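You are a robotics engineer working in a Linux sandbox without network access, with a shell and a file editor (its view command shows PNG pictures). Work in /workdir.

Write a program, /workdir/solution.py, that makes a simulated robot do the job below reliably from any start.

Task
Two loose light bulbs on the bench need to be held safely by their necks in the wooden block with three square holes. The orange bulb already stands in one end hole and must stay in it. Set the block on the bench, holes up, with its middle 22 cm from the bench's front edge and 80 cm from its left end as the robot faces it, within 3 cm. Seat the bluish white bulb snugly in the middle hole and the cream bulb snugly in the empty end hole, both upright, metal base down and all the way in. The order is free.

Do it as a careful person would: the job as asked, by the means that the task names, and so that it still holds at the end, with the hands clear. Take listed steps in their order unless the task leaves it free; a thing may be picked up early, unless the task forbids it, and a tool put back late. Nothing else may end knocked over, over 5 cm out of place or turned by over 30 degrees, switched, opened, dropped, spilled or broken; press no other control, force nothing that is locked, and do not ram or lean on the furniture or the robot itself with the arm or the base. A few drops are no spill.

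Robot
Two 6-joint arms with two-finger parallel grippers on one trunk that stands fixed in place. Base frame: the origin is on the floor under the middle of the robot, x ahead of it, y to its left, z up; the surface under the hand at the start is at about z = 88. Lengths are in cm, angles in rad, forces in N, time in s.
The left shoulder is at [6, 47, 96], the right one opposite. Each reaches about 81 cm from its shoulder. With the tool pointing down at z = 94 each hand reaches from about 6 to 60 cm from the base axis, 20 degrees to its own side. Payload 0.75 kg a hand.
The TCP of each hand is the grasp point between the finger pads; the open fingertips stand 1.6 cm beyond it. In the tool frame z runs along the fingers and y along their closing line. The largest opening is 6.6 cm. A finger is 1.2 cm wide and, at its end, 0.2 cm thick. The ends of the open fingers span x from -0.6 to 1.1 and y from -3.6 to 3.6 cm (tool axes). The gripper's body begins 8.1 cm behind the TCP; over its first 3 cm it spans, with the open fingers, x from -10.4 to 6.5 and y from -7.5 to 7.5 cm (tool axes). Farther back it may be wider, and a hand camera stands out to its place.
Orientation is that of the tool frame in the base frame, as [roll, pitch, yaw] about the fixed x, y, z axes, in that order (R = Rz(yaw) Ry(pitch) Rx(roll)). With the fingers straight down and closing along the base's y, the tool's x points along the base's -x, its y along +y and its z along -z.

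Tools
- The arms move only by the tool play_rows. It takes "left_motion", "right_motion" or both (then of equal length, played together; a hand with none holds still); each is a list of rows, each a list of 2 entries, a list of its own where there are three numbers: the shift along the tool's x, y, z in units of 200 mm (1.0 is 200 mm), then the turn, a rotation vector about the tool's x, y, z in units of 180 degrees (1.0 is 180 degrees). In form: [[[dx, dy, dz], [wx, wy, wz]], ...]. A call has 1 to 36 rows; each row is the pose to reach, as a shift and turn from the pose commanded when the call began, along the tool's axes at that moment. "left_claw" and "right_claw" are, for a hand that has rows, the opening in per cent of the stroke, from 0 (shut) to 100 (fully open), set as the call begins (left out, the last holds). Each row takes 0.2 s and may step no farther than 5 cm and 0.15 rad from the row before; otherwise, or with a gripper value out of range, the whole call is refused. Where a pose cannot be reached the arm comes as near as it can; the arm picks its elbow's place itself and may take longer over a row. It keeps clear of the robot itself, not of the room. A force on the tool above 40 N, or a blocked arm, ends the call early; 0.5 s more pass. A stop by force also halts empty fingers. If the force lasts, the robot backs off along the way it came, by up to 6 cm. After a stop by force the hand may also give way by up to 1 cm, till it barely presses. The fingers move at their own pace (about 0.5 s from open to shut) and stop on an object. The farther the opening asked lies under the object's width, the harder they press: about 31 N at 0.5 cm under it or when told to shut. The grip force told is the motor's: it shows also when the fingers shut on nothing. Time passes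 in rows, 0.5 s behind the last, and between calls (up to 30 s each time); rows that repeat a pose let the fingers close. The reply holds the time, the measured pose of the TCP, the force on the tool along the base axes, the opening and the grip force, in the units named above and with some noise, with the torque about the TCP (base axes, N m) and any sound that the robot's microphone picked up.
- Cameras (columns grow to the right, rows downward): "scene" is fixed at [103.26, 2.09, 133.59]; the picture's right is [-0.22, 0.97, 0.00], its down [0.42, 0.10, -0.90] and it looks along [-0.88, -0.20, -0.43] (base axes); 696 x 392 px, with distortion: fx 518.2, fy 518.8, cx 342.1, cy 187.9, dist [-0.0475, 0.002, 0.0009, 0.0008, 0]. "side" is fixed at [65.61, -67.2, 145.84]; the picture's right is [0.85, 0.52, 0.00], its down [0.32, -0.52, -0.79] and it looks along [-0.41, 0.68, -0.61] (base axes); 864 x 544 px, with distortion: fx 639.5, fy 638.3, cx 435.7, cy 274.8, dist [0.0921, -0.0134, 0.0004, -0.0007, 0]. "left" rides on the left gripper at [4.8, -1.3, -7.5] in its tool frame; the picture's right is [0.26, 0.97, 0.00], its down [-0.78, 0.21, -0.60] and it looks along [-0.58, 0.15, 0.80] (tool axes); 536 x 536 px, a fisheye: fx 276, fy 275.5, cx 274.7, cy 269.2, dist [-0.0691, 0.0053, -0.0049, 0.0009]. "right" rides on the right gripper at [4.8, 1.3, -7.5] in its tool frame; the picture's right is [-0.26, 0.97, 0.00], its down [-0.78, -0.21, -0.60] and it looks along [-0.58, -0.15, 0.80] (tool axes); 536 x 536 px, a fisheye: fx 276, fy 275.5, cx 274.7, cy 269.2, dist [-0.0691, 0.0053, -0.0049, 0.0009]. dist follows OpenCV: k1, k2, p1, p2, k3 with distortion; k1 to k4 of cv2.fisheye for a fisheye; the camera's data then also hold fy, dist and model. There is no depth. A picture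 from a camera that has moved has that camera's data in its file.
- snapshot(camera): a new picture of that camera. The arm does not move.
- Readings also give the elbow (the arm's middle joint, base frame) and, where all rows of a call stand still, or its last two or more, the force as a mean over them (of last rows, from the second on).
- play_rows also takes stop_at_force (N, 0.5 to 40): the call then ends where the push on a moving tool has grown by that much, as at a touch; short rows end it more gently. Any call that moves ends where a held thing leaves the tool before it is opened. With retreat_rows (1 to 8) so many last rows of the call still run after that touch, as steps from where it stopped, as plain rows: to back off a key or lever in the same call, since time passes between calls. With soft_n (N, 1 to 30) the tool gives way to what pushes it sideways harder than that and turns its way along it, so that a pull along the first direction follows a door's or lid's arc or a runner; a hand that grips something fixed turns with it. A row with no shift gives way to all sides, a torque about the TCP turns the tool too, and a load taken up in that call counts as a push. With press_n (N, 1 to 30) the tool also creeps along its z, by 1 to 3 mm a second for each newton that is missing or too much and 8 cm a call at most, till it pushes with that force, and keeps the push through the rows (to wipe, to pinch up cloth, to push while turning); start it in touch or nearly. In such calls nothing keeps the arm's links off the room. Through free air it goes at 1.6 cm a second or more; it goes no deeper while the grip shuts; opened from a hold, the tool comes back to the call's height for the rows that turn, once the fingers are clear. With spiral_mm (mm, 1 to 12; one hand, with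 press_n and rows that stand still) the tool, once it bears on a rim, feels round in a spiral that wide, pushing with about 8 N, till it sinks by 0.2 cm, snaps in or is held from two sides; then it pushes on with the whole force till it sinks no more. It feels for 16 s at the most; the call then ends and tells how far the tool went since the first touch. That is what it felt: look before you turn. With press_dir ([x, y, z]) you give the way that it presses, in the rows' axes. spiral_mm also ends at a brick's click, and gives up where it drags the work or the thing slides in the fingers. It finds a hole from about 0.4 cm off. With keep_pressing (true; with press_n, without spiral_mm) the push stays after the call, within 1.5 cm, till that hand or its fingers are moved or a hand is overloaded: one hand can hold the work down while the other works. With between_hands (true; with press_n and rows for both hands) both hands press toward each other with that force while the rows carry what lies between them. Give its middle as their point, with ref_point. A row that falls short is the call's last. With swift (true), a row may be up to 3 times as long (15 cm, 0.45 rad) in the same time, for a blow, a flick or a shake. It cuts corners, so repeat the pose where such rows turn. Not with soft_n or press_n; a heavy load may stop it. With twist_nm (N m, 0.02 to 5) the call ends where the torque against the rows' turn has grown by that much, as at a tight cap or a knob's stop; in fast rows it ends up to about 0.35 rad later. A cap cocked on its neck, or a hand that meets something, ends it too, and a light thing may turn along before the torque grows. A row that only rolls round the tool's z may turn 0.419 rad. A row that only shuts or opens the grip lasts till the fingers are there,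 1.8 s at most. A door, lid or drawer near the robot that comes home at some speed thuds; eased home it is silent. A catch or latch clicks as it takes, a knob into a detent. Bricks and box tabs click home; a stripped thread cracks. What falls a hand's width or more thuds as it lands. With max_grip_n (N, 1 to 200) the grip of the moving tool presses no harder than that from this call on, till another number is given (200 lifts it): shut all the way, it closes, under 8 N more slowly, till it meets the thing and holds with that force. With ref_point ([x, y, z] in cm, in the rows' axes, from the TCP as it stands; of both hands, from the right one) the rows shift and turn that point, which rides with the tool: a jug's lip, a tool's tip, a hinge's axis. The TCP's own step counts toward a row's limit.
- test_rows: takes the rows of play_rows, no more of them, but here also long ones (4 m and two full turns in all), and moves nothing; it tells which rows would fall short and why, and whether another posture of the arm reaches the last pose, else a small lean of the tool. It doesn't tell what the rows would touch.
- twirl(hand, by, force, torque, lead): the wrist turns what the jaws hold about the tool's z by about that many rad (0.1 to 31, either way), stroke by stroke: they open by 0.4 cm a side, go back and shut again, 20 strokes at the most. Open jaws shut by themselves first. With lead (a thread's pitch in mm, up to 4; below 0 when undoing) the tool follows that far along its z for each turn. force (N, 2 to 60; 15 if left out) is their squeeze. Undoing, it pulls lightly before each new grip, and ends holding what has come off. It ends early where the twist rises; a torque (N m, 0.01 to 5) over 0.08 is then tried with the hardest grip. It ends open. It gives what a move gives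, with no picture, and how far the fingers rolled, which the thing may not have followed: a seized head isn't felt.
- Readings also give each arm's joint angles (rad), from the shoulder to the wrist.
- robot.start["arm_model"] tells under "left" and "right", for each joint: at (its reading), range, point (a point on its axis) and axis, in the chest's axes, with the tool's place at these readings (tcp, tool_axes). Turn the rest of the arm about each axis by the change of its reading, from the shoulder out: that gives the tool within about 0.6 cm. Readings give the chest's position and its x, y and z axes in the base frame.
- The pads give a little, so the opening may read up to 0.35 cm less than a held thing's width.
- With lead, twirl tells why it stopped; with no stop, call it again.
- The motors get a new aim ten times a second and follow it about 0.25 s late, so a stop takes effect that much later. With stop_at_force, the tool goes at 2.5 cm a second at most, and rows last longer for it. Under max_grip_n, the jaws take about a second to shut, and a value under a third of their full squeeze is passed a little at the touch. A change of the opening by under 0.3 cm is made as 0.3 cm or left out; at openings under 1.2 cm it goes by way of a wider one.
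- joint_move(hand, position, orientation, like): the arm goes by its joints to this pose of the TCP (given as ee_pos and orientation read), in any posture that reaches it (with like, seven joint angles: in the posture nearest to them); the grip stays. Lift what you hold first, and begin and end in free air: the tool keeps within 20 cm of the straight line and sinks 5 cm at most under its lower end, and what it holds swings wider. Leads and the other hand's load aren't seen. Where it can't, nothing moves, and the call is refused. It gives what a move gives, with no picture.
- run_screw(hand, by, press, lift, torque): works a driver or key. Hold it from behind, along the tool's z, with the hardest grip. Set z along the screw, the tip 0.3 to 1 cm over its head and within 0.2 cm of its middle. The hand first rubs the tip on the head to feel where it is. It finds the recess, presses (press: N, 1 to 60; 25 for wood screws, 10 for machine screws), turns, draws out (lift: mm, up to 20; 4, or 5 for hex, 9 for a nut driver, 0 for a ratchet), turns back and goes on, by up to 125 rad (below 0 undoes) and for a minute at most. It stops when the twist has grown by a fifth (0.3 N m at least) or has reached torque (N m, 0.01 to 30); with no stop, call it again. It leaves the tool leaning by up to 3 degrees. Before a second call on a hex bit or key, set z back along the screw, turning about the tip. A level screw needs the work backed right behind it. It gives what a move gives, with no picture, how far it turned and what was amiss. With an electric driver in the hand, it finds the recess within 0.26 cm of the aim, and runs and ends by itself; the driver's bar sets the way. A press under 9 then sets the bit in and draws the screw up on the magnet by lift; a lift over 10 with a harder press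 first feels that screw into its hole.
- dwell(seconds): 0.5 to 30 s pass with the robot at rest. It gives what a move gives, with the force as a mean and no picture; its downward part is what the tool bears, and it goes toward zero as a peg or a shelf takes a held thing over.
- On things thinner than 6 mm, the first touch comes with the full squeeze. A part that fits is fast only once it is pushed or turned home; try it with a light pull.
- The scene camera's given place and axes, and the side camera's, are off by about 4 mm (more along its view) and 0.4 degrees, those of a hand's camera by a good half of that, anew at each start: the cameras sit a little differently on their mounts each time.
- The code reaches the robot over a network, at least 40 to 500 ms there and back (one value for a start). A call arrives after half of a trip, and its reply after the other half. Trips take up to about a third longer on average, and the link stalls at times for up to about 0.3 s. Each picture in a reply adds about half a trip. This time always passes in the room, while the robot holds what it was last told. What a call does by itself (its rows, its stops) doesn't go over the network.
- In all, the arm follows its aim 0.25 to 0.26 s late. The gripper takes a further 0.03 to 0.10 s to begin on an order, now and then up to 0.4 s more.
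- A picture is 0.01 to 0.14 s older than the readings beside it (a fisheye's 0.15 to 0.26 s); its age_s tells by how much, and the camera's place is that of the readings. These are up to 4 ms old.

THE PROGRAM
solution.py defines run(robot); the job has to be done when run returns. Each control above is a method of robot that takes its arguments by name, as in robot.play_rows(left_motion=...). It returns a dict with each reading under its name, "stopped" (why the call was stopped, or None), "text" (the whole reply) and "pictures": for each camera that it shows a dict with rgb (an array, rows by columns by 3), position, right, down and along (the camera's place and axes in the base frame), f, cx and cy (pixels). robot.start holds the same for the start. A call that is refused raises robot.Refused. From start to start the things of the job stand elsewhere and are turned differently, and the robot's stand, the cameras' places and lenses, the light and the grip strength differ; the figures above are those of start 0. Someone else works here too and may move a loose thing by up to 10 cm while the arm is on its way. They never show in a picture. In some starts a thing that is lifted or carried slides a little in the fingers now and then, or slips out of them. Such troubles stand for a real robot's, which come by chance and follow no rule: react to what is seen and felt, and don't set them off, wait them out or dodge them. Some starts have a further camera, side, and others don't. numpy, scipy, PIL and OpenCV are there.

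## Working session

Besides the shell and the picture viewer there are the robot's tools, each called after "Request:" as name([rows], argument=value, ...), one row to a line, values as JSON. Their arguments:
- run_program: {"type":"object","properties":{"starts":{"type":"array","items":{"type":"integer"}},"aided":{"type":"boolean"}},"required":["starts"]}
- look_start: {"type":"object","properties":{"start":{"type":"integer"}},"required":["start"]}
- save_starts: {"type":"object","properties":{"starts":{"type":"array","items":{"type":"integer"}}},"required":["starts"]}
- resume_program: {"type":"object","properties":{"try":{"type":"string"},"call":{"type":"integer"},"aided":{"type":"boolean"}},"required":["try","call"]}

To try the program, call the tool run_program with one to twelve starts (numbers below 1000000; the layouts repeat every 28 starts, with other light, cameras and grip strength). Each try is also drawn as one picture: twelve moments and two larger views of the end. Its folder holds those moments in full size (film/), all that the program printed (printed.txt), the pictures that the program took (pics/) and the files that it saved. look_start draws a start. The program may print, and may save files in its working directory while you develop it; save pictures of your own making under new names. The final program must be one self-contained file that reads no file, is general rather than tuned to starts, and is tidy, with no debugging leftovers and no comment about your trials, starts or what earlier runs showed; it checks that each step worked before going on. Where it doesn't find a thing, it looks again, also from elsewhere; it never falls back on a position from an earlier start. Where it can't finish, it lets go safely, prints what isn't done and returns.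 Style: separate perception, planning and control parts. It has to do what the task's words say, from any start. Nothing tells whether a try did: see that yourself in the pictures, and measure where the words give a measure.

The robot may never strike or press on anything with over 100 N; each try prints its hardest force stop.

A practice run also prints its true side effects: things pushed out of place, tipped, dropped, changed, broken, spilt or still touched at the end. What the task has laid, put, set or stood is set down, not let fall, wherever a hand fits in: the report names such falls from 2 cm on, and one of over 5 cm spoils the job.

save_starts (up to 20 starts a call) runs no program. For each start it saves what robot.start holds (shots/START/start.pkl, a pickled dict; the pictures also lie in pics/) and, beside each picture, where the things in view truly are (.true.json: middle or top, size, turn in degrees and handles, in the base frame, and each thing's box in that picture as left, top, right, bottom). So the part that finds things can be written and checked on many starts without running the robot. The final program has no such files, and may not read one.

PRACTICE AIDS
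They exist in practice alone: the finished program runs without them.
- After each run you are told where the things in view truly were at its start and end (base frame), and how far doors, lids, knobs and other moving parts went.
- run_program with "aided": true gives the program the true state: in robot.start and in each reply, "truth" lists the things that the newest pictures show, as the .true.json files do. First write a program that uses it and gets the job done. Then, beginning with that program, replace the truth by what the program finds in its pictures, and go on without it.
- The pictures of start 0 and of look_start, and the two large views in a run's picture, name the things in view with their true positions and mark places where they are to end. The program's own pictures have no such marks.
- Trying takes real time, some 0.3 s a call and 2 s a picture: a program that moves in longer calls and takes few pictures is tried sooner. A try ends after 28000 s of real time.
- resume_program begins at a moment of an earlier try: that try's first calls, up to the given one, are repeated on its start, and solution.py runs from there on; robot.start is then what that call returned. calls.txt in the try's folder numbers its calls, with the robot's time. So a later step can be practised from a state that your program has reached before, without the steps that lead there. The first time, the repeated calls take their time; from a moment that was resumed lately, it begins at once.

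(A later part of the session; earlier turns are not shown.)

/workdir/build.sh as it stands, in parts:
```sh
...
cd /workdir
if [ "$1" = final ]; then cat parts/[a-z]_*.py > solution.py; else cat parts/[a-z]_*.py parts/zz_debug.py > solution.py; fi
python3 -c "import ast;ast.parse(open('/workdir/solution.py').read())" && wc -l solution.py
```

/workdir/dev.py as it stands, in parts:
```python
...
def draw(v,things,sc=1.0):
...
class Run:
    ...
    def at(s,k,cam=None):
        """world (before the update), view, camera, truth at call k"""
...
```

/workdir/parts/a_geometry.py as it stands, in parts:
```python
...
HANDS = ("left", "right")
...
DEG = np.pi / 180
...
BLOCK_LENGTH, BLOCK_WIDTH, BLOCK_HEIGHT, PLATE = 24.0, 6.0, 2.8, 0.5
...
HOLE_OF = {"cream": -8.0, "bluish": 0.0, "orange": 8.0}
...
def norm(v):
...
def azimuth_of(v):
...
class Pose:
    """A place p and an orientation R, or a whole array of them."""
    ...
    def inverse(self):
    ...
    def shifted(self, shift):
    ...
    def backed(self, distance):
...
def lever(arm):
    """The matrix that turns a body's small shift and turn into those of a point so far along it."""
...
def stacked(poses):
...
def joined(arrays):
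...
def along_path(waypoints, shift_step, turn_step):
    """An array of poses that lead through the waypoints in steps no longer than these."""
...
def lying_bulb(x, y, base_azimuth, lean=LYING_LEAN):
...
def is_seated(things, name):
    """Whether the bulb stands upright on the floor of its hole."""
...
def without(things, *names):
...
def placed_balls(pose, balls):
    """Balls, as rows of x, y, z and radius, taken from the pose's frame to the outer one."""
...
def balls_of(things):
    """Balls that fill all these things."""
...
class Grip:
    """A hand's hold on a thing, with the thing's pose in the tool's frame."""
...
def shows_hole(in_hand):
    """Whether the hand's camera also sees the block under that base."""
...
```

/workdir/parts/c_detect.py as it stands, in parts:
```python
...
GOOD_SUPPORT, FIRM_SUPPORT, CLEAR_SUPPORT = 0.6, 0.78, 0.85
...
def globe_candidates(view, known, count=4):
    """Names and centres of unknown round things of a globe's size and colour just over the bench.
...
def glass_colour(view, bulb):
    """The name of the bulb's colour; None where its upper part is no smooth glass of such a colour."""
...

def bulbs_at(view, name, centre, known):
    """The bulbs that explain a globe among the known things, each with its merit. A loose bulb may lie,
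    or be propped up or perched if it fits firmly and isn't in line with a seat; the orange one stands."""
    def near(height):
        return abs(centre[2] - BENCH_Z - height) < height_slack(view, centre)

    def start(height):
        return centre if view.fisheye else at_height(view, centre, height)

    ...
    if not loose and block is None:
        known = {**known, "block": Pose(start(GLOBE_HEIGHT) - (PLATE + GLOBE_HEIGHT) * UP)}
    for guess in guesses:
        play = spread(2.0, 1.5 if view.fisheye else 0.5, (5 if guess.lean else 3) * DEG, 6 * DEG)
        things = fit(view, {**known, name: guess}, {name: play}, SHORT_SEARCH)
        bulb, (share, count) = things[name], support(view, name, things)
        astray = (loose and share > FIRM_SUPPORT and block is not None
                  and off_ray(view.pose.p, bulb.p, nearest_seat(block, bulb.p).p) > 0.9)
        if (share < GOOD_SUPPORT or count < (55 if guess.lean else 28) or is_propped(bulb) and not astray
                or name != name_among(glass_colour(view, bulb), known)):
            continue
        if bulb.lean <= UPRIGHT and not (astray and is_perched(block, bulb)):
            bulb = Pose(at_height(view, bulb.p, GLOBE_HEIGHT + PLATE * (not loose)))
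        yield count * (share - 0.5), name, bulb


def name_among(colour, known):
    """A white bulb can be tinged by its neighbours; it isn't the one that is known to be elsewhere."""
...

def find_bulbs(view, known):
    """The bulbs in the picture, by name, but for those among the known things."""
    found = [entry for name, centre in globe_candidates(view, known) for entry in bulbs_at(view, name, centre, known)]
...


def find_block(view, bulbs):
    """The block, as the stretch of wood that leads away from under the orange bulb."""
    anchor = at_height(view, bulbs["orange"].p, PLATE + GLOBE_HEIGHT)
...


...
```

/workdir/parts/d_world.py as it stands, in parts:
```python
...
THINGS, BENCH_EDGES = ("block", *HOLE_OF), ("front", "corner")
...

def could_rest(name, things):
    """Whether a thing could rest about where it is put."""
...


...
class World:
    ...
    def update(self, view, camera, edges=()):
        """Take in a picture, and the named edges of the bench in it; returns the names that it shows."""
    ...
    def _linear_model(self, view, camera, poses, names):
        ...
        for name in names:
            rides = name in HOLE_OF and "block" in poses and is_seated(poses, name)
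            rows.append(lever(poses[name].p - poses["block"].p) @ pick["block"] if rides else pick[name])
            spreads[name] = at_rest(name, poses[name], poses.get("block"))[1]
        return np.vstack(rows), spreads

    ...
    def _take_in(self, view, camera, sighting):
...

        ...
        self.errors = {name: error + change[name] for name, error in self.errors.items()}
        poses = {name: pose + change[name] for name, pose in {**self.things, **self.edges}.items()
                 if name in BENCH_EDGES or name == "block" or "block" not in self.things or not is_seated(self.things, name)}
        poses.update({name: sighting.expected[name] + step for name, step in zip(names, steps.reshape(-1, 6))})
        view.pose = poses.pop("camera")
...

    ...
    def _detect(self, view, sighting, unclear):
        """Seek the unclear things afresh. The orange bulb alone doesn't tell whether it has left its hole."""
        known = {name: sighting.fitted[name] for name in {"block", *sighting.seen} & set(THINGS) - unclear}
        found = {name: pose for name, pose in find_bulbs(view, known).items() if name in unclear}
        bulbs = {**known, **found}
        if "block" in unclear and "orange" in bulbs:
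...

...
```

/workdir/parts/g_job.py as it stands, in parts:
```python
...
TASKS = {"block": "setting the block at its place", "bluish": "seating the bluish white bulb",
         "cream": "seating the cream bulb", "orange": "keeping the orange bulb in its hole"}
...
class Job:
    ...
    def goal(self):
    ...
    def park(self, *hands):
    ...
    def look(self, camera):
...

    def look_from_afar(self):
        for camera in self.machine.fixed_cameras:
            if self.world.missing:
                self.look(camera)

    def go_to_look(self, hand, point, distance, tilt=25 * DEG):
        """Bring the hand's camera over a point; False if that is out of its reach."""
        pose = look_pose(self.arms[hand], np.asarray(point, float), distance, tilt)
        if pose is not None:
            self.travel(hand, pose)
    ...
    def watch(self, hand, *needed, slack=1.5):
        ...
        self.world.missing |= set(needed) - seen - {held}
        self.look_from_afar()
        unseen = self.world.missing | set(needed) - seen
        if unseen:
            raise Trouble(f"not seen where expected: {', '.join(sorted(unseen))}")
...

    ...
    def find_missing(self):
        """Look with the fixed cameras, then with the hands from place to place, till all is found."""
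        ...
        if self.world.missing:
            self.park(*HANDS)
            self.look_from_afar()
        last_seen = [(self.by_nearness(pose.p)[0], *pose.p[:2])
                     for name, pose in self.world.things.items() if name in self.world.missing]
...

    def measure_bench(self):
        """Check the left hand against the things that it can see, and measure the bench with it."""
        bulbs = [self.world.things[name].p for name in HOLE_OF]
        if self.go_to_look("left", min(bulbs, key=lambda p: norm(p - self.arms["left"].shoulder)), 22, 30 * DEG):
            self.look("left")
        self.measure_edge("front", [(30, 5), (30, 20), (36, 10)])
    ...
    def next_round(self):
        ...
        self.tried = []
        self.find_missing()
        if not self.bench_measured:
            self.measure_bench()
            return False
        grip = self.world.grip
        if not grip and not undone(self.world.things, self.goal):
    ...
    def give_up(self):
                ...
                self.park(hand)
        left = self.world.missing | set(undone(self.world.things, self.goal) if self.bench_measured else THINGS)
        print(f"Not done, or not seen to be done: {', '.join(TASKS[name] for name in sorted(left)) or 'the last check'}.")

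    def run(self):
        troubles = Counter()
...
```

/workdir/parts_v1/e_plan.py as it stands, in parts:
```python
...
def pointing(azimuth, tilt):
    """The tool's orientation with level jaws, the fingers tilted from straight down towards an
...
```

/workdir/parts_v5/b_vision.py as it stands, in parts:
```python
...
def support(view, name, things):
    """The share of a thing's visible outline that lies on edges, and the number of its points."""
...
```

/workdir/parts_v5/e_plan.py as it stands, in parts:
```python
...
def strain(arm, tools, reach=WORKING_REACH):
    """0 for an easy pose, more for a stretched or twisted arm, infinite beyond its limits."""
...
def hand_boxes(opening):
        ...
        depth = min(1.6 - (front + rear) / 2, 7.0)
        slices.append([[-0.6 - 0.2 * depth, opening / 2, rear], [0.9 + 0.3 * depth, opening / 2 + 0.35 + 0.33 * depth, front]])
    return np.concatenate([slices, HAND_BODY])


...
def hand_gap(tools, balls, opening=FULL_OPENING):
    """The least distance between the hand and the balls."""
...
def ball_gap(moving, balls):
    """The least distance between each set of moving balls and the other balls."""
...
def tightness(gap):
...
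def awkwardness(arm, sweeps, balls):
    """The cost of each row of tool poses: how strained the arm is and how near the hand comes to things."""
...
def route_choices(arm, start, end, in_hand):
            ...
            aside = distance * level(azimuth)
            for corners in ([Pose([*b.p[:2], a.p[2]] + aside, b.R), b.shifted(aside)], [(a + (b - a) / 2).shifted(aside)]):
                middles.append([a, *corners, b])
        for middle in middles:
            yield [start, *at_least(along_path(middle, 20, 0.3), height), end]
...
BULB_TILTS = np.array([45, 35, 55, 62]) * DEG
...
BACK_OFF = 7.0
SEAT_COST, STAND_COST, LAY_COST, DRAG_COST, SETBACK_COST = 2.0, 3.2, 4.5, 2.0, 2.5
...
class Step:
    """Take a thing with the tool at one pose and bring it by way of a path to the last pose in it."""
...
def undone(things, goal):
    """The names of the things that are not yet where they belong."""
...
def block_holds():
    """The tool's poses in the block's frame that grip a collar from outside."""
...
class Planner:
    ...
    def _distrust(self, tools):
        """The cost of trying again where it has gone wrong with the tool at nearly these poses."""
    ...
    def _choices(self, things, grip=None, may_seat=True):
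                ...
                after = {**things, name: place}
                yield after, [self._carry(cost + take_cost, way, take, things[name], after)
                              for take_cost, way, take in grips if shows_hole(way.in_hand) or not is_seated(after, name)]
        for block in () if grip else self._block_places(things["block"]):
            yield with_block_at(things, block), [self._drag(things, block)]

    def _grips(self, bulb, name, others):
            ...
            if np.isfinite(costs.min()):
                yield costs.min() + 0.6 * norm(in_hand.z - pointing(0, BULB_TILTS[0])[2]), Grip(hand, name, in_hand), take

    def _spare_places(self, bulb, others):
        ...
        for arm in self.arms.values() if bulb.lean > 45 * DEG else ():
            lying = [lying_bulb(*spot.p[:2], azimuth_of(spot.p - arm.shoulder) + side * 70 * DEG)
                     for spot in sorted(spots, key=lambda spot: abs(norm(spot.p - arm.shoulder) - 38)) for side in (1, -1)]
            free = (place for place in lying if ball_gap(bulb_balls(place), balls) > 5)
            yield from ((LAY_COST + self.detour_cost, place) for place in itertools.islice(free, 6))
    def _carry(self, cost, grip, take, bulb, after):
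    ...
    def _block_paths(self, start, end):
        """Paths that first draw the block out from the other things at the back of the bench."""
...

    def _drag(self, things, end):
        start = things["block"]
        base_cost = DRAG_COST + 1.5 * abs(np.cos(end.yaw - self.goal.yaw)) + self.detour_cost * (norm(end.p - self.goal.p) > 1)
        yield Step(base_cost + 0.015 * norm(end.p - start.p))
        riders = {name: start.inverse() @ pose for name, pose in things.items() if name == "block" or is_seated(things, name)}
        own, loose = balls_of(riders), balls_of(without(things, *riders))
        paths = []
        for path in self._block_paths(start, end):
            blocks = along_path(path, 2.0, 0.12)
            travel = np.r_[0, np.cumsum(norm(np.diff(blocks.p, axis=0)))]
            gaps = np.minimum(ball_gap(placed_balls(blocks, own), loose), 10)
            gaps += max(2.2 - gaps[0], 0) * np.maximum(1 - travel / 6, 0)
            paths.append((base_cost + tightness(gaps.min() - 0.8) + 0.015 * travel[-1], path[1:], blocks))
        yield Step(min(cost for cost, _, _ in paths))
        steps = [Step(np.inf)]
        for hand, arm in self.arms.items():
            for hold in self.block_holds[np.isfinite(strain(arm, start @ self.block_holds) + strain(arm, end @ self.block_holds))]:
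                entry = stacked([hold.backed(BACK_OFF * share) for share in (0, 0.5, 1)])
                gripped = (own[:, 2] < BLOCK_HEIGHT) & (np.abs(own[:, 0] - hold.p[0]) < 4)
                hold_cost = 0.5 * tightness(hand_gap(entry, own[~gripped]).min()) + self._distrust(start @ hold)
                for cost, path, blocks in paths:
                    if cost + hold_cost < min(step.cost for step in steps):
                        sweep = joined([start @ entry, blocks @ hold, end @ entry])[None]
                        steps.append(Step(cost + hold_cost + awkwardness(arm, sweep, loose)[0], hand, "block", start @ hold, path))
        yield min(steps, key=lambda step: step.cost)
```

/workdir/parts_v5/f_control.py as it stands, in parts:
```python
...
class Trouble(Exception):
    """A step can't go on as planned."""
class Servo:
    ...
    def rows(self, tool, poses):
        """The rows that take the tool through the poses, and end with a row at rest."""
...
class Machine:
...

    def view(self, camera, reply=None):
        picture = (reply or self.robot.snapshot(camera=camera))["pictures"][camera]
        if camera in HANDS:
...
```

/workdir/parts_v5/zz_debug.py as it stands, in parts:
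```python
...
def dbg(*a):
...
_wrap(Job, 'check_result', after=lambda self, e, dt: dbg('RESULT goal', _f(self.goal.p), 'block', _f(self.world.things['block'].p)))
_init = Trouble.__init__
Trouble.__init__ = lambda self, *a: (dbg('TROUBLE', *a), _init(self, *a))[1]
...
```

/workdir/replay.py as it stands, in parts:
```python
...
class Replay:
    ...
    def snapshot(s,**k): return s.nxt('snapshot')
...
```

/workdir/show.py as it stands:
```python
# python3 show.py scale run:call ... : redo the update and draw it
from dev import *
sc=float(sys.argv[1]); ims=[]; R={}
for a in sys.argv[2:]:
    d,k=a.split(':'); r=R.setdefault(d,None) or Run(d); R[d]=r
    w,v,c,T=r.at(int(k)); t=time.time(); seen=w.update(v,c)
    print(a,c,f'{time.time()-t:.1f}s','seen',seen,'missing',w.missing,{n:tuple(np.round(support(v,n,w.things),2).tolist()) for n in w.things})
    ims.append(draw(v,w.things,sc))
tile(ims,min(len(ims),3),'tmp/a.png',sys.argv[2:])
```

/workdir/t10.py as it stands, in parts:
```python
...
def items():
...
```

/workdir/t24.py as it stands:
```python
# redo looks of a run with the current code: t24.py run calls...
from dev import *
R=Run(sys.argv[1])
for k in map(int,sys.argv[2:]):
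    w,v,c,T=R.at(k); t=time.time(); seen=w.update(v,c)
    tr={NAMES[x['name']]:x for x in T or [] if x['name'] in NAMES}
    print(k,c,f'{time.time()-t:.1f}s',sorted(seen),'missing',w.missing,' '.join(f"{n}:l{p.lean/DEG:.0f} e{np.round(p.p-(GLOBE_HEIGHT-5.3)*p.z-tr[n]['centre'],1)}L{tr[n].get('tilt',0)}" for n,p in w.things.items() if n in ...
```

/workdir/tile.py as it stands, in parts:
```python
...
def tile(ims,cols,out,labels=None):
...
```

```bash
cd /workdir && python3 - <<'EOF'
p='parts/g_job.py'; s=open(p).read()
def rep(a,b):
    global s
    assert s.count(a)==1,(a,s.count(a))
    s=s.replace(a,b)
rep('''    def look_from_afar(self):
        for camera in self.machine.fixed_cameras:
            if self.world.missing:
                self.look(camera)
''','''    def look_from_afar(self):
        """Look with each fixed camera; returns the names that they show."""
        return set().union(*map(self.look, self.machine.fixed_cameras))

    def seek_from_afar(self):
        for camera in self.machine.fixed_cameras:
            if self.world.missing:
                self.look(camera)
''')
rep('''        self.look_from_afar()
        unseen = self.world.missing |''','''        self.seek_from_afar()
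        unseen = self.world.missing |''')
rep('''        self.look_from_afar()
        if self.world.missing and self.world.grip:''','''        self.seek_from_afar()
        if self.world.missing and self.world.grip:''')
rep('''            self.park(*HANDS)
            self.look_from_afar()
        last_seen''','''            self.park(*HANDS)
            self.seek_from_afar()
        last_seen''')
rep('''    def measure_bench(self):
        """Check the left hand against the things that it can see, and measure the bench with it."""
''','''    def measure_bench(self):
        """Find the things, check the left hand against those that it can see, and measure the bench with it."""
        self.look_from_afar()
        self.find_missing()
''')
rep('''        for camera in self.machine.fixed_cameras:
            self.look(camera)

    # ---- the whole''','''        self.look_from_afar()

    # ---- the whole''')
rep('''        for camera in self.machine.fixed_cameras:
            unseen -= self.look(camera)
        self.world.missing |= unseen
''','''        unseen -= self.look_from_afar()
        self.world.missing |= unseen
''')
rep('''        self.find_missing()
        if not self.bench_measured:
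            self.measure_bench()
            return False
        grip''','''        if not self.bench_measured:
            self.measure_bench()
        self.find_missing()
        grip''')
rep('''        left = self.world.missing | set(undone(self.world.things, self.goal) if self.bench_measured else THINGS)
        print(f"Not done, or not seen to be done: {', '.join(TASKS[name] for name in sorted(left)) or 'the last check'}.")
''','''        left = self.world.missing | set(undone(self.world.things, self.goal) if self.bench_measured else THINGS)
        tasks = ", ".join(TASKS[name] for name in sorted(left))
        print(f"Not done, or not seen to be done: {tasks or 'the last check'}.")
''')
open(p,'w').write(s)

p='parts/f_control.py'; s=open(p).read()
rep('''    def view(self, camera, reply=None):
        picture = (reply or self.robot.snapshot(camera=camera))["pictures"][camera]''','''    def view(self, camera):
        picture = self.robot.snapshot(camera=camera)["pictures"][camera]''')
open(p,'w').write(s)

p='parts/d_world.py'; s=open(p).read()
rep('''        poses = {name: pose + change[name] for name, pose in {**self.things, **self.edges}.items()
                 if name in BENCH_EDGES or name == "block" or "block" not in self.things or not is_seated(self.things, name)}
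''','''        poses = {name: pose + change[name] for name, pose in {**self.things, **self.edges}.items()
                 if not rides(self.things, name)}
''')
rep('''            rides = name in HOLE_OF and "block" in poses and is_seated(poses, name)
            rows.append(lever(poses[name].p - poses["block"].p) @ pick["block"] if rides else pick[name])
''','''            rows.append(lever(poses[name].p - poses["block"].p) @ pick["block"] if rides(poses, name) else pick[name])
''')
rep('''def could_rest(''','''def rides(things, name):
    """Whether a thing is a bulb that goes where the block goes."""
    return name in HOLE_OF and "block" in things and is_seated(things, name)


def could_rest(''')
open(p,'w').write(s)

p='parts/e_plan.py'; s=open(p).read()
rep('''        slices.append([[-0.6 - 0.2 * depth, opening / 2, rear], [0.9 + 0.3 * depth, opening / 2 + 0.35 + 0.33 * depth, front]])
''','''        slices.append([[-0.6 - 0.2 * depth, opening / 2, rear],
                       [0.9 + 0.3 * depth, opening / 2 + 0.35 + 0.33 * depth, front]])
''')
rep('''            for corners in ([Pose([*b.p[:2], a.p[2]] + aside, b.R), b.shifted(aside)], [(a + (b - a) / 2).shifted(aside)]):
                middles.append([a, *corners, b])
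''','''            middles.append([a, Pose([*b.p[:2], a.p[2]] + aside, b.R), b.shifted(aside), b])
            middles.append([a, (a + (b - a) / 2).shifted(aside), b])
''')
rep('''                yield after, [self._carry(cost + take_cost, way, take, things[name], after)
                              for take_cost, way, take in grips if shows_hole(way.in_hand) or not is_seated(after, name)]
''','''                yield after, [self._carry(cost + take_cost, way, take, things[name], after)
                              for take_cost, way, take in grips
                              if shows_hole(way.in_hand) or not is_seated(after, name)]
''')
rep('''                yield costs.min() + 0.6 * norm(in_hand.z - pointing(0, BULB_TILTS[0])[2]), Grip(hand, name, in_hand), take
''','''                oddness = norm(in_hand.z - pointing(0, BULB_TILTS[0])[2])
                yield costs.min() + 0.6 * oddness, Grip(hand, name, in_hand), take
''')
rep('''            lying = [lying_bulb(*spot.p[:2], azimuth_of(spot.p - arm.shoulder) + side * 70 * DEG)
                     for spot in sorted(spots, key=lambda spot: abs(norm(spot.p - arm.shoulder) - 38)) for side in (1, -1)]
''','''            handiest = sorted(spots, key=lambda spot: abs(norm(spot.p - arm.shoulder) - 38))
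            lying = [lying_bulb(*spot.p[:2], azimuth_of(spot.p - arm.shoulder) + side * 70 * DEG)
                     for spot in handiest for side in (1, -1)]
''')
a=s.index('    def _drag(self')
s=s[:a]+'''    def _drag(self, things, end):
        start = things["block"]
        detour_cost = self.detour_cost * (norm(end.p - self.goal.p) > 1)
        base_cost = DRAG_COST + 1.5 * abs(np.cos(end.yaw - self.goal.yaw)) + detour_cost
        yield Step(base_cost + 0.015 * norm(end.p - start.p))
        riders = {name: start.inverse() @ pose for name, pose in things.items()
                  if name == "block" or is_seated(things, name)}
        own, loose = balls_of(riders), balls_of(without(things, *riders))
        paths = []
        for path in self._block_paths(start, end):
            blocks = along_path(path, 2.0, 0.12)
            travel = np.r_[0, np.cumsum(norm(np.diff(blocks.p, axis=0)))]
            gaps = np.minimum(ball_gap(placed_balls(blocks, own), loose), 10)
            gaps += max(2.2 - gaps[0], 0) * np.maximum(1 - travel / 6, 0)
            paths.append((base_cost + tightness(gaps.min() - 0.8) + 0.015 * travel[-1], path[1:], blocks))
        yield Step(min(cost for cost, _, _ in paths))
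        steps = [Step(np.inf)]
        for hand, arm in self.arms.items():
            reached = np.isfinite(strain(arm, start @ self.block_holds) + strain(arm, end @ self.block_holds))
            for hold in self.block_holds[reached]:
                entry = stacked([hold.backed(BACK_OFF * share) for share in (0, 0.5, 1)])
                gripped = (own[:, 2] < BLOCK_HEIGHT) & (np.abs(own[:, 0] - hold.p[0]) < 4)
                hold_cost = 0.5 * tightness(hand_gap(entry, own[~gripped]).min()) + self._distrust(start @ hold)
                for cost, path, blocks in paths:
                    if cost + hold_cost < min(step.cost for step in steps):
                        sweep = joined([start @ entry, blocks @ hold, end @ entry])[None]
                        total = cost + hold_cost + awkwardness(arm, sweep, loose)[0]
                        steps.append(Step(total, hand, "block", start @ hold, path))
        yield min(steps, key=lambda step: step.cost)
'''
open(p,'w').write(s)

p='parts/zz_debug.py'; s=open(p).read()
rep('''_init = Trouble.__init__''','''def _loud(name):
    f = getattr(Job, name)
    def g(self, *a, **k):
        try: return f(self, *a, **k)
        except Trouble: raise
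        except Exception:
            dbg('TROUBLE FAULT', traceback.format_exc()); print('FAULT', traceback.format_exc()[-600:]); raise
    setattr(Job, name, g)
for _n in ('next_round', 'recover', 'put_aside', 'lower_held', 'let_go', 'park'): _loud(_n)
_init = Trouble.__init__''')
open(p,'w').write(s)
EOF
awk 'length>120 {print FILENAME": "FNR": "length}' parts/[a-g]_*.py; ./build.sh; sleep 420; cat tmp/r18.txt tmp/r19.txt
```

```text
2234 solution.py
018_start28 41 looks 0 bad 30s
018_start29 39 looks 0 bad 24s
018_start30 39 looks 0 bad 29s
018_start31 39 looks 0 bad 17s
  WRONG 018_start32 91 scene bluish 16.8 78
  STILL MISSING 018_start32 98 scene {'bluish'}
018_start32 49 looks 1 bad 69s
018_start33 54 looks 0 bad 44s
018_start34 53 looks 0 bad 33s
  WRONG 018_start35 0 scene bluish 1.5 0
018_start35 40 looks 1 bad 26s
018_start36 59 looks 0 bad 52s
018_start37 41 looks 0 bad 60s
018_start38 38 looks 0 bad 24s
018_start39 58 looks 0 bad 62s
019_start36 47 looks 0 bad 39s
  WRONG 019_start40 0 scene cream 1.5 0
  WRONG 019_start40 0 scene bluish 1.6 0
019_start40 39 looks 2 bad 34s
019_start41 42 looks 0 bad 30s
019_start42 41 looks 0 bad 23s
  WRONG 019_start43 0 scene cream 1.6 0
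019_start43 41 looks 1 bad 20s
019_start44 47 looks 0 bad 47s
019_start45 55 looks 0 bad 56s
019_start46 38 looks 0 bad 19s
019_start47 38 looks 0 bad 17s
019_start48 46 looks 0 bad 50s
019_start49 49 looks 0 bad 66s
019_start50 44 looks 0 bad 45s
```

```bash
cd /workdir && export OMP_NUM_THREADS=1; grep -E "^\[ *(8[5-9]|9[0-9]|10[0-9]) " runs/018_start32/log.txt | cut -c1-200; python3 t25.py 018_start32 91 2>&1 | cut -c1-300;  python3 t25.py 018_start32 98 2>&1 | cut -c1-300; python3 show.py 1.3 018_start32:91 018_start32:98
```

```text
[ 85   180]   look right 0.5s bl[47.0 6.5 89.4]y81e[0.0 0.1 0.0]+0 cr[45.8 -1.4 93.8]e[-0.1 0.0 0.0]  J[0.5 0.1 -0.1 -1.2 -0.4 -0.4] flex[0.0 -0.0 -0.0]
[ 86   184]    moved right [45.0 6.3 90.8] az75 tilt51 miss[0.01 0.02 0.03] F[-14 -18 3]
[ 87   184]   look right 0.7s bl[47.1 15.4 89.4]y75e[-0.0 0.1 0.0]+0 cr[45.0 7.7 93.8]e[-0.1 -0.0 0.0]  J[0.5 0.1 -0.1 -1.2 -0.4 -0.4] flex[0.0 -0.0 -0.0]
[ 87   184] LET_GO
[ 88   188]    jaws right 6.6 F[-5 -3 -1]
[ 90   191]   look right 0.8s bl[47.1 15.4 89.4]y75e[0.1 0.1 0.0]-0 cr[45.0 7.7 93.8]e[-0.0 -0.0 0.0]  J[0.5 0.1 -0.1 -1.2 -0.4 -0.4] flex[0.0 -0.1 0.0]
[ 91   191]   look scene 5.2s bl[47.1 15.4 89.4]y75e[0.1 0.1 0.0]-0 or[49.2 23.2 93.8]e[-0.0 0.2 0.0] cr[45.0 7.7 93.8]e[-0.0 0.0 0.0] 
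[ 91   191] PLAN 0.4s left bluish c4.0 take [38.3 13.8 95.8] az-66 tilt35 to [47.1 15.4 96.3]
[ 91   191] LIFT_BULB
[ 91   191] TAKE
[ 95   211]    moved left [36.7 16.9 104.0] az-62 tilt35 miss[-0.02 0.11 -0.03] F[-10 8 -4]
[ 96   211]   look left 6.0s bl[47.0 15.4 89.4]y75e[0.0 0.1 0.0]-0 or[49.1 23.2 93.8]e[-0.1 0.2 0.0] cr[44.9 7.7 93.8]e[-0.1 0.0 0.0] bl?[38.1 14.0 93.3]e[11.6 1.8 3.2]L69  J[1.7 -0.0 0.2 -3.3 1.9 -0.
[ 97   211]   look left 5.7s bl[47.0 15.5 89.4]y75e[0.0 0.2 0.0]-0 or[49.1 23.2 93.8]e[-0.1 0.2 0.0] cr[44.9 7.7 93.8]e[-0.1 0.0 0.0] bl?[38.1 14.0 93.3]e[11.6 1.8 3.2]L69  J[1.7 -0.1 0.3 -3.3 1.9 -0.
[ 98   211]   look scene 5.2s bl[47.0 15.5 89.4]y75e[0.0 0.2 0.0]-0 or[49.1 23.2 93.8]e[-0.1 0.2 0.0] cr[44.9 7.7 93.8]e[-0.1 0.0 0.0] bl[26.2 12.5 90.0]l70e[-0.3 0.3 -0.1]L69 
[ 98   211] TROUBLE not seen where expected: bluish
[ 98   211] RECOVER
[ 99   211]   look scene 1.2s bl[47.0 15.5 89.4]y75e[0.0 0.2 0.0]-0 or[49.1 23.2 93.8]e[-0.1 0.2 0.0] cr[44.9 7.7 93.8]e[-0.1 0.0 0.0] bl[26.2 12.5 89.9]l69e[-0.3 0.3 -0.2]L69 
[100   211]   look side 5.3s bl[26.4 12.2 89.9]l69e[-0.1 0.0 -0.2]L69 
[100   211] PLAN 0.6s left bluish c4.2 take [28.8 12.8 90.6] az-167 tilt33 to [47.0 15.4 96.3]
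[100   211] LIFT_BULB
[100   211] TAKE
[102   242]    moved left [32.5 13.1 103.2] az-168 tilt29 miss[-0.05 0.06 -0.01] F[15 -14 2]
[103   242]   look left 0.8s bl[47.0 15.4 89.4]y75e[0.0 0.1 0.0]-0 or[49.1 23.1 93.8]e[-0.1 0.1 0.0] cr[44.9 7.7 93.8]e[-0.1 -0.0 0.0] bl[26.4 12.1 89.9]l69e[-0.1 -0.1 -0.2]L69  J[1.7 -0.1 0.4 -3.2 2.
[105   246]    moved left [32.5 13.2 95.6] az-169 tilt29 miss[-0.05 -0.05 0.11] F[17 -13 1]
[106   246]   look left 3.9s bl[47.0 15.4 89.4]y75e[0.0 0.1 0.0]+0 bl[26.4 12.1 89.9]l69e[-0.1 -0.1 -0.2]L69  J[1.7 -0.1 0.4 -3.3 2.1 -0.4] flex[0.0 0.1 0.0]
[107   252]    moved left [30.7 12.8 93.0] az-169 tilt29 miss[0.00 0.01 -0.02] F[16 -12 0]
[108   252]   look left 3.9s bl[47.0 15.4 89.4]y75e[0.0 0.1 0.0]+0 bl[26.4 12.1 89.9]l69e[-0.1 -0.1 -0.2]L69  J[1.7 -0.1 0.4 -3.3 2.1 -0.4] flex[0.0 0.1 0.1]
before {'block': ([47.1, 15.4, 88.0], 0), 'orange': ([49.2, 23.1, 96.4], 0), 'cream': ([45.0, 7.7, 96.4], 0), 'bluish': ([38.2, 14.0, 95.8], 0)}
track found {} -> {'block': (0.87, 237, 0, [47.1, 15.4, 88.0]), 'orange': (0.71, 70, 0, [49.2, 23.1, 96.3]), 'cream': (0.6, 70, 0, [45.1, 7.7, 96.4]), 'bluish': (0.35, 63, 0, [38.1, 14.1, 95.9])} merit 129.4
track found {'bluish': ([31.3, 26.4, 91.0], 80)} -> {'block': (0.87, 237, 0, [47.1, 15.4, 88.0]), 'orange': (0.71, 70, 0, [49.2, 23.1, 96.3]), 'cream': (0.6, 70, 0, [45.0, 7.7, 96.4]), 'bluish': (0.6, 80, 80, [31.2, 26.6, 90.9])} merit 141.4
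{'block', 'cream', 'orange', 'bluish'}
before {'block': ([47.0, 15.5, 88.0], 0), 'orange': ([49.1, 23.2, 96.4], 0), 'cream': ([44.9, 7.7, 96.4], 0), 'bluish': ([38.1, 14.0, 95.8], 0)}
track found {} -> {'block': (0.95, 237, 0, [47.0, 15.5, 88.0]), 'orange': (0.7, 70, 0, [49.1, 23.2, 96.4]), 'cream': (0.76, 71, 0, [45.0, 7.8, 96.4]), 'bluish': (0.05, 62, 0, [38.2, 14.0, 95.8])} merit 157.9
{'block', 'orange', 'cream'}
018_start32:91 scene 3.6s seen {'block', 'bluish', 'cream', 'orange'} missing set() {'block': (0.87, 239.0), 'orange': (0.71, 70.0), 'cream': (0.59, 70.0), 'bluish': (0.52, 69.0)}
018_start32:98 scene 2.5s seen {'block', 'cream', 'orange'} missing {'bluish'} {'block': (0.95, 239.0), 'orange': (0.69, 70.0), 'cream': (0.76, 70.0), 'bluish': (0.06, 63.0)}
```

View /workdir/tmp/a.png

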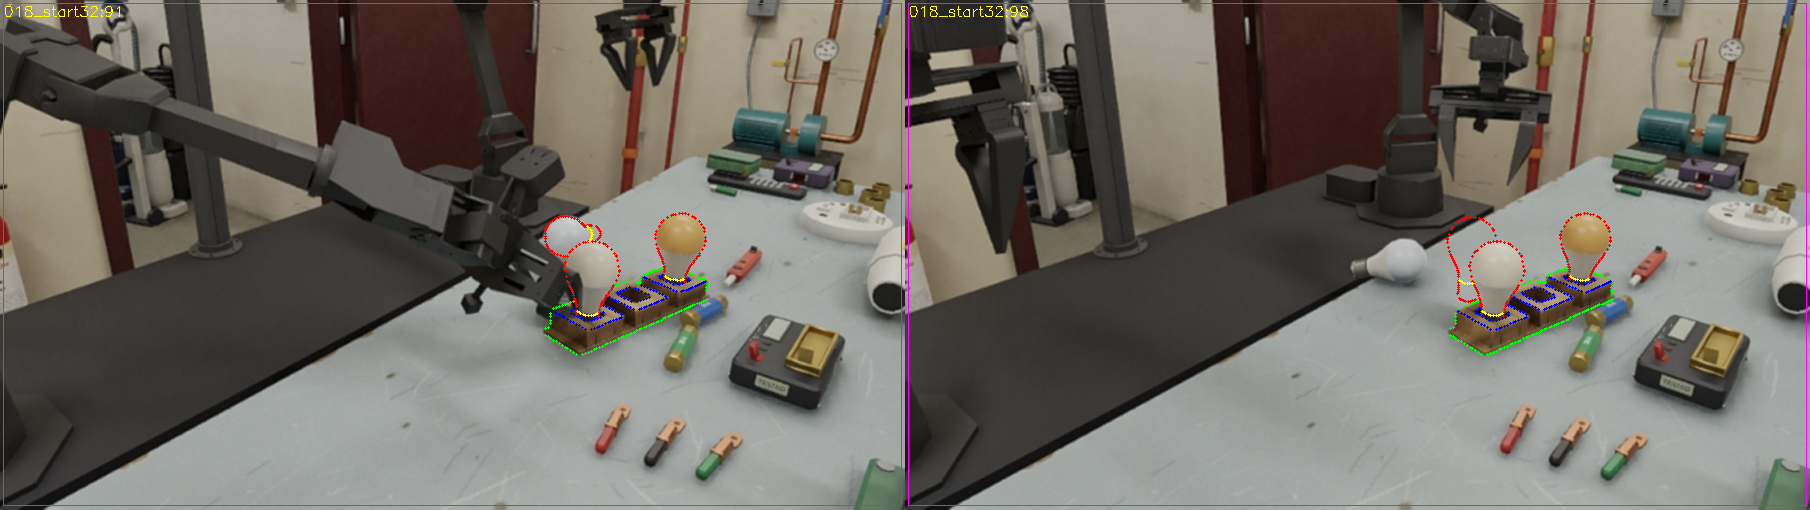

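```bash
cd /workdir && export OMP_NUM_THREADS=1; cat > t28.py <<'EOF'
from dev import *
R=Run(sys.argv[1]); w,v,c,T=R.at(int(sys.argv[2]))
of=fit
def fit(view,things,spreads,reaches,shared=0):
    r=of(view,things,spreads,reaches,shared)
    if len(spreads)==1:
        n=list(spreads)[0]
        if n in HOLE_OF: print('  fit',n,np.round(things[n].p,1),round(things[n].lean/DEG),'->',np.round(r[n].p,1),round(r[n].lean/DEG),np.round(support(view,n,r),2),glass_colour(view,r[n]))
    return r
print(w.update(v,c))
EOF
python3 t28.py 018_start32 98
```

```text
{'orange', 'cream', 'block'}
```

```bash
cd /workdir && export OMP_NUM_THREADS=1; sed -n '/^def globe_candidates/,/^def height_slack/p' parts/c_detect.py; cat > t29.py <<'EOF'
from dev import *
R=Run(sys.argv[1]); w,v,c,T=R.at(int(sys.argv[2])); w.update(v,c)
print([(n,np.round(p,1)) for n,p in globe_candidates(v,{})])
k={n:p for n,p in w.things.items() if n!='bluish'}
print([(n,np.round(p,1)) for n,p in globe_candidates(v,k)])
EOF
python3 t29.py 018_start32 98
```

```text
def globe_candidates(view, known, count=4):
    """Names and centres of unknown round things of a globe's size and colour just over the bench.
    They are sought in a stereographic copy of the picture, where every ball is a circle."""
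    scale = 2 * view.focal[0]
    half = np.array(view.free.shape[::-1]) * (0.6 if view.fisheye else 0.5)
    a, b = np.meshgrid(*(np.arange(-int(h), int(h)) / scale for h in half))
    pixels = view.lens(np.stack([2 * a, 2 * b, 1 - a * a - b * b], -1))
    image, free = sample(view.image, pixels), sample(view.free, pixels)
    found = []
    for radius in 11 * 1.055 ** np.arange(40 if view.fisheye else 26):
        small, small_free = (cv2.resize(layer, None, fx=RING / radius, fy=RING / radius, interpolation=cv2.INTER_AREA)
                             for layer in (image, free))
        score = ring_scores(small, small_free)
        rows, columns = np.nonzero((score > 0.3) & (score == cv2.dilate(score, np.ones((5, 5)))))
        middle = ((np.column_stack([columns, rows]) + 0.5) * radius / RING - 0.5 - half.astype(int)) / scale
        near, far = (2 * np.arctan(norm(middle) + side * radius / scale) for side in (-1, 1))
        off_axis = (near + far)[:, None] / 2
        rays = np.hstack([unit(middle) * np.sin(off_axis), np.cos(off_axis)])
        found += zip(score[rows, columns], view.pose.place(rays * GLOBE / np.sin((far - near)[:, None] / 2)))
    globes, eye = [], view.pose.p
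    for _, centre in sorted(found, key=lambda entry: -entry[0]):
        distance = norm(centre - eye)
        if (LYING_HEIGHT - height_slack(view, centre) < centre[2] - BENCH_Z < GLOBE_HEIGHT + height_slack(view, centre)
                and np.all((WORK_AREA[0] < centre[:2]) & (centre[:2] < WORK_AREA[1]))
                and (distance < HAND_SIGHT or not view.fisheye)
                and not any(off_ray(eye, centre, bulb.p) < GLOBE for bulb in without(known, "block").values())
                and not any(off_ray(eye, other, centre) < 0.8 and abs(norm(other - eye) / distance - 1) < 0.13
                            for _, other in globes)):
            name = name_among(glass_colour(view, Pose(centre)), known)
            if name and name not in known and sum(name == other for other, _ in globes) < count:
                globes.append((name, centre))
    return globes


def height_slack(view, centre):
[('orange', array([47.8, 26.7, 95.5])), ('cream', array([41. , 15.7, 93.2])), ('cream', array([33.1, 32.9, 85.7])), ('orange', array([43.1, 40.9, 90.1])), ('cream', array([46.3,  5.3, 98. ])), ('orange', array([ 52. ,  14.7, 100. ])), ('bluish', array([21. , 24.4, 85.6])), ('orange', array([40.7, 52.2, 85.4])), ('bluish', array([39.9, -3.6, 99. ])), ('cream', array([17.9, 60.4, 98.2])), ('bluish', array([33.8,  5.5, 94.4])), ('bluish', array([28.7, 12.3, 91.4]))]
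[('bluish', array([21. , 24.4, 85.6])), ('bluish', array([39.9, -3.6, 99. ])), ('bluish', array([17.9, 60.4, 98.2])), ('bluish', array([33.8,  5.5, 94.4]))]
```

```bash
cd /workdir && export OMP_NUM_THREADS=1; sed -i 's/^print(w.update/import dev; dev.fit=fit\nprint(w.update/' t28.py; python3 t28.py 018_start32 98
```

```text
  fit bluish [27.3 15.  90.9] 78 -> [27.9 13.6 90.7] 78 [ 0.45 89.  ] bluish
  fit bluish [27.3 15.  90.9] 78 -> [28.2 13.6 90.7] 76 [ 0.4 95. ] bluish
  fit bluish [34.2  5.  95.9] 0 -> [35.1  3.5 95.5] 1 [ 0.28 90.  ] bluish
  fit bluish [27.8 14.4 90.9] 78 -> [28.1 13.3 90.8] 78 [ 0.47 89.  ] bluish
  fit bluish [27.8 14.4 90.9] 78 -> [28.2 13.4 90.7] 78 [ 0.4 94. ] bluish
  fit bluish [36.   2.1 95.9] 0 -> [35.8  2.6 95.9] 0 [ 0.28 90.  ] bluish
  fit bluish [13.4 69.6 95.9] 0 -> [14.  69.8 95.8] 2 [ 0.31 88.  ] cream
{'orange', 'cream', 'block'}
```

```bash
cd /workdir && python3 - <<'EOF'
def rep(a,b):
    global s
    assert s.count(a)==1,(a,s.count(a))
    s=s.replace(a,b)
p='parts/c_detect.py'; s=open(p).read()
rep('"""Names and centres of unknown round things','"""Colours and centres of unknown round things')
rep('''            name = name_among(glass_colour(view, Pose(centre)), known)
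            if name and name not in known and sum(name == other for other, _ in globes) < count:
                globes.append((name, centre))''','''            colour = glass_colour(view, Pose(centre))
            if colour and sum(colour == other for other, _ in globes) < count:
                globes.append((colour, centre))''')
rep('def bulbs_at(view, name, centre, known):','def bulbs_at(view, name, centre, known, least_support):')
rep('''        if (share < GOOD_SUPPORT or count < (55''','''        if (share < least_support or count < (55''')
a=s.index('def find_bulbs('); b=s.index('def find_block(')
s=s[:a]+'''def find_bulbs(view, known, sought):
    """The poses of the sought bulbs in the picture; for each, sought gives the support that it needs."""
    globes = [(name_among(colour, known), centre) for colour, centre in globe_candidates(view, known)]
    found = [entry for name, centre in globes if name in sought
             for entry in bulbs_at(view, name, centre, known, sought[name])]
    return {name: bulb for _, name, bulb in sorted(found, key=lambda entry: entry[0])}


'''+s[b:]
open(p,'w').write(s)
p='parts/d_world.py'; s=open(p).read()
rep('''        """Seek the unclear things afresh. The orange bulb alone doesn't tell whether it has left its hole."""''',
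'''        """Seek the unclear things afresh. A loose bulb that may only be hidden has to fit firmly to be
        taken as moved, and the orange bulb alone doesn't tell whether it has left its hole."""''')
rep('''        found = {name: pose for name, pose in find_bulbs(view, known).items() if name in unclear}
''','''        sought = {name: GOOD_SUPPORT if name in self.missing | {"orange"} else FIRM_SUPPORT
                  for name in unclear - {"block"}}
        found = find_bulbs(view, known, sought) if sought else {}
''')
open(p,'w').write(s)
EOF
export OMP_NUM_THREADS=1; python3 t24.py 018_start32 91 96 97 98; python3 t24.py 022_start57 7 23 121 122 123; python3 t24.py 021_start57 117 129 133; python3 t24.py 022_start67 131 137
(python3 t27.py '01[78]_*' > tmp/r18.txt 2>&1 &) ; (python3 t27.py '02[012]_start[56][0-6]' > tmp/r19.txt 2>&1 &); sleep 500; cat tmp/r18.txt tmp/r19.txt
```

```text
91 scene 5.5s ['block', 'cream', 'orange'] missing set() orange:l0 e[-0.   0.2  0. ]L0 cream:l0 e[-0.  0.  0.]L0
96 left 6.1s ['block', 'cream', 'orange'] missing {'bluish'} orange:l0 e[-0.1  0.2  0. ]L0 cream:l0 e[-0.1  0.   0. ]L0
97 left 6.5s ['block', 'cream', 'orange'] missing {'bluish'} orange:l0 e[-0.1  0.2  0. ]L0 cream:l0 e[-0.1  0.   0. ]L0
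98 scene 6.2s ['block', 'bluish', 'cream', 'orange'] missing set() orange:l0 e[-0.1  0.2  0. ]L0 cream:l0 e[-0.1  0.   0. ]L0 bluish:l70 e[-0.3  0.3 -0.1]L69
7 left 5.4s ['bluish'] missing set() bluish:l0 e[ 0.1 -0.2  0. ]L0
23 right 5.8s ['block', 'orange'] missing set() orange:l0 e[-0.  -0.2  0. ]L0
121 right 4.5s ['block', 'cream'] missing set() cream:l26 e[ 0.1 -0.  -0. ]L24
122 scene 3.9s ['block', 'cream', 'orange'] missing set() orange:l0 e[ 0.1 -0.1  0. ]L0 cream:l23 e[ 0.1 -0.   0. ]L24
123 side 5.2s ['block', 'bluish', 'cream', 'orange'] missing set() orange:l0 e[ 0.1 -0.1  0. ]L0 cream:l25 e[ 0.  -0.1  0. ]L24 bluish:l20 e[-0.2  0.1 -0.4]L17
117 right 6.4s ['block', 'bluish', 'cream'] missing set() cream:l24 e[ 0.1 -0.  -0.1]L24 bluish:l0 e[ 0.3 -0.   0. ]L0
129 side 6.0s ['block', 'bluish', 'cream', 'orange'] missing set() orange:l0 e[ 0.  -0.2  0. ]L0 cream:l24 e[-0.3  0.1 -0.4]L24 bluish:l0 e[ 0.2 -0.1  0. ]L0
133 right 4.6s ['block', 'bluish', 'cream'] missing set() cream:l26 e[ 0.  -0.  -0.1]L24 bluish:l0 e[ 0.2 -0.1  0. ]L0
131 side 5.9s ['orange'] missing {'bluish'} orange:l0 e[0.1 0.2 0. ]L0
137 side 6.4s ['block', 'bluish', 'cream', 'orange'] missing set() bluish:l73 e[-0.8 -0.9 -1.1]L98 cream:l0 e[-0.1  0.2  0. ]L0
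Still running in the background as job /tmp/bash_jobs.1000/28f9bdd9ffdb (pid 7157).
```

```bash
cd /workdir && cat tmp/r18.txt tmp/r19.txt
```

```text
  WRONG 017_start14 0 scene bluish 1.6 0
017_start14 49 looks 1 bad 38s
017_start21 38 looks 0 bad 44s
017_start22 41 looks 0 bad 54s
017_start23 51 looks 0 bad 49s
017_start24 45 looks 0 bad 83s
017_start25 45 looks 0 bad 56s
017_start26 40 looks 0 bad 53s
017_start27 39 looks 0 bad 68s
020_start51 49 looks 0 bad 50s
020_start52 58 looks 0 bad 121s
020_start53 43 looks 0 bad 76s
020_start54 40 looks 0 bad 55s
020_start55 65 looks 0 bad 76s
020_start56 44 looks 0 bad 71s
```

```bash
cd /workdir && sleep 560; cat tmp/r18.txt tmp/r19.txt | grep -v " 0 bad"; pgrep -f t27.py
```

```text
  WRONG 017_start14 0 scene bluish 1.6 0
017_start14 49 looks 1 bad 38s
  WRONG 018_start35 0 scene bluish 1.5 0
018_start35 40 looks 1 bad 49s
  STILL MISSING 022_start63 0 scene {'block', 'orange'}
7169
7171
```

```bash
cd /workdir && export OMP_NUM_THREADS=1; head -4 runs/022_start63/log.txt | cut -c1-250; cat > t30.py <<'EOF'
from dev import *
import dev
R=Run(sys.argv[1]); w,v,c,T=R.at(int(sys.argv[2]),sys.argv[3])
of=fit
def fit(view,things,spreads,reaches,shared=0):
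    r=of(view,things,spreads,reaches,shared)
    if len(spreads)==1:
        n=list(spreads)[0]
        print('  fit',n,np.round(things[n].p,1),round(things[n].lean/DEG),'->',np.round(r[n].p,1),round(r[n].lean/DEG),np.round(support(view,n,r),2),glass_colour(view,r[n]))
    return r
dev.fit=fit
print(w.update(v,c)); tile([draw(v,w.things,1.5)],1,'tmp/a.png',['x'])
EOF
python3 t30.py 022_start63 0 scene
```

```text
[  0     0] mount {'left': '[-0.17 0.10 0.21]', 'right': '[-0.05 -0.11 -0.03]'}
[  0     0]   look scene 3.3s bl[60.3 -22.3 89.4]y91e[0.1 0.3 0.0]+1 or[60.2 -14.3 93.8]e[-0.0 0.3 0.0] bl[41.4 8.0 93.3]e[-0.1 0.3 0.0] cr[44.6 -29.7 93.3]e[0.2 -0.0 0.0] 
[  0     0]   look side 0.4s bl[60.5 -22.6 89.4]y90e[0.3 0.0 0.0]+0 or[60.5 -14.6 93.8]e[0.3 0.0 0.0] bl[41.6 7.8 93.3]e[0.1 0.1 0.0] cr[44.7 -29.7 93.3]e[0.3 -0.0 0.0] 
[  3    13]    moved left [36.8 13.3 107.5] az-48 tilt30 miss[-0.14 0.00 0.11] F[11 -11 5]
  fit cream [ 44.7 -30.9  95.9] 0 -> [ 44.5 -29.8  95.7] 1 [ 0.94 90.  ] cream
  fit cream [ 46.8 -43.   90.9] 78 -> [ 47.  -42.7  90.9] 77 [ 0.67 52.  ] cream
  fit cream [ 46.8 -43.   90.9] 78 -> [ 46.8 -42.9  90.8] 78 [ 0.43 88.  ] cream
  fit orange [ 60.7 -15.5  95.9] 0 -> [ 60.3 -14.7  95.9] 1 [ 0.7 67. ] orange
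  fit bluish [43.9 -0.7 90.9] 78 -> [43.3  0.4 91. ] 81 [ 0.49 95.  ] bluish
  fit bluish [43.9 -0.7 90.9] 78 -> [43.3  0.5 91. ] 75 [ 0.47 91.  ] bluish
  fit bluish [41.3  7.4 95.9] 0 -> [41.4  7.8 95.6] 1 [ 0.95 91.  ] bluish
  fit bluish [43.   0.  90.9] 78 -> [42.9  0.5 91. ] 76 [ 0.44 91.  ] bluish
  fit bluish [43.   0.  90.9] 78 -> [43.3  0.7 90.9] 75 [ 0.62 53.  ] bluish
  fit cream [ 44.8 -31.1  95.9] 0 -> [ 44.5 -29.9  95.6] 1 [ 0.94 90.  ] cream
  fit cream [ 47.  -43.3  90.9] 78 -> [ 46.9 -42.7  90.9] 77 [ 0.67 52.  ] cream
  fit cream [ 47.  -43.3  90.9] 78 -> [ 47.  -43.   90.8] 79 [ 0.44 88.  ] cream
  fit cream [ 44.6 -29.7  95.9] 0 -> [ 44.5 -29.6  95.8] 0 [ 0.96 90.  ] cream
  fit cream [77.1 24.6 90.9] 78 -> [76.9 25.4 90.8] 78 [ 0.35 68.  ] cream
  fit cream [77.1 24.6 90.9] 78 -> [76.4 25.4 90.7] 79 [ 0.42 33.  ] cream
  fit orange [ 61.3 -15.9  95.9] 0 -> [ 60.3 -14.8  95.8] 1 [ 0.7 67. ] orange
  fit bluish [41.3  8.2 95.9] 0 -> [41.4  7.9 95.7] 1 [ 0.93 91.  ] bluish
  fit bluish [42.9  5.7 95.9] 0 -> [42.3  4.8 95.9] 1 [ 0.34 91.  ] bluish
  fit block [ 62.  -21.5  88. ] 0 -> [ 62.4 -21.6  88. ] 2 [  0.29 155.  ] None
{'bluish', 'cream'}
```

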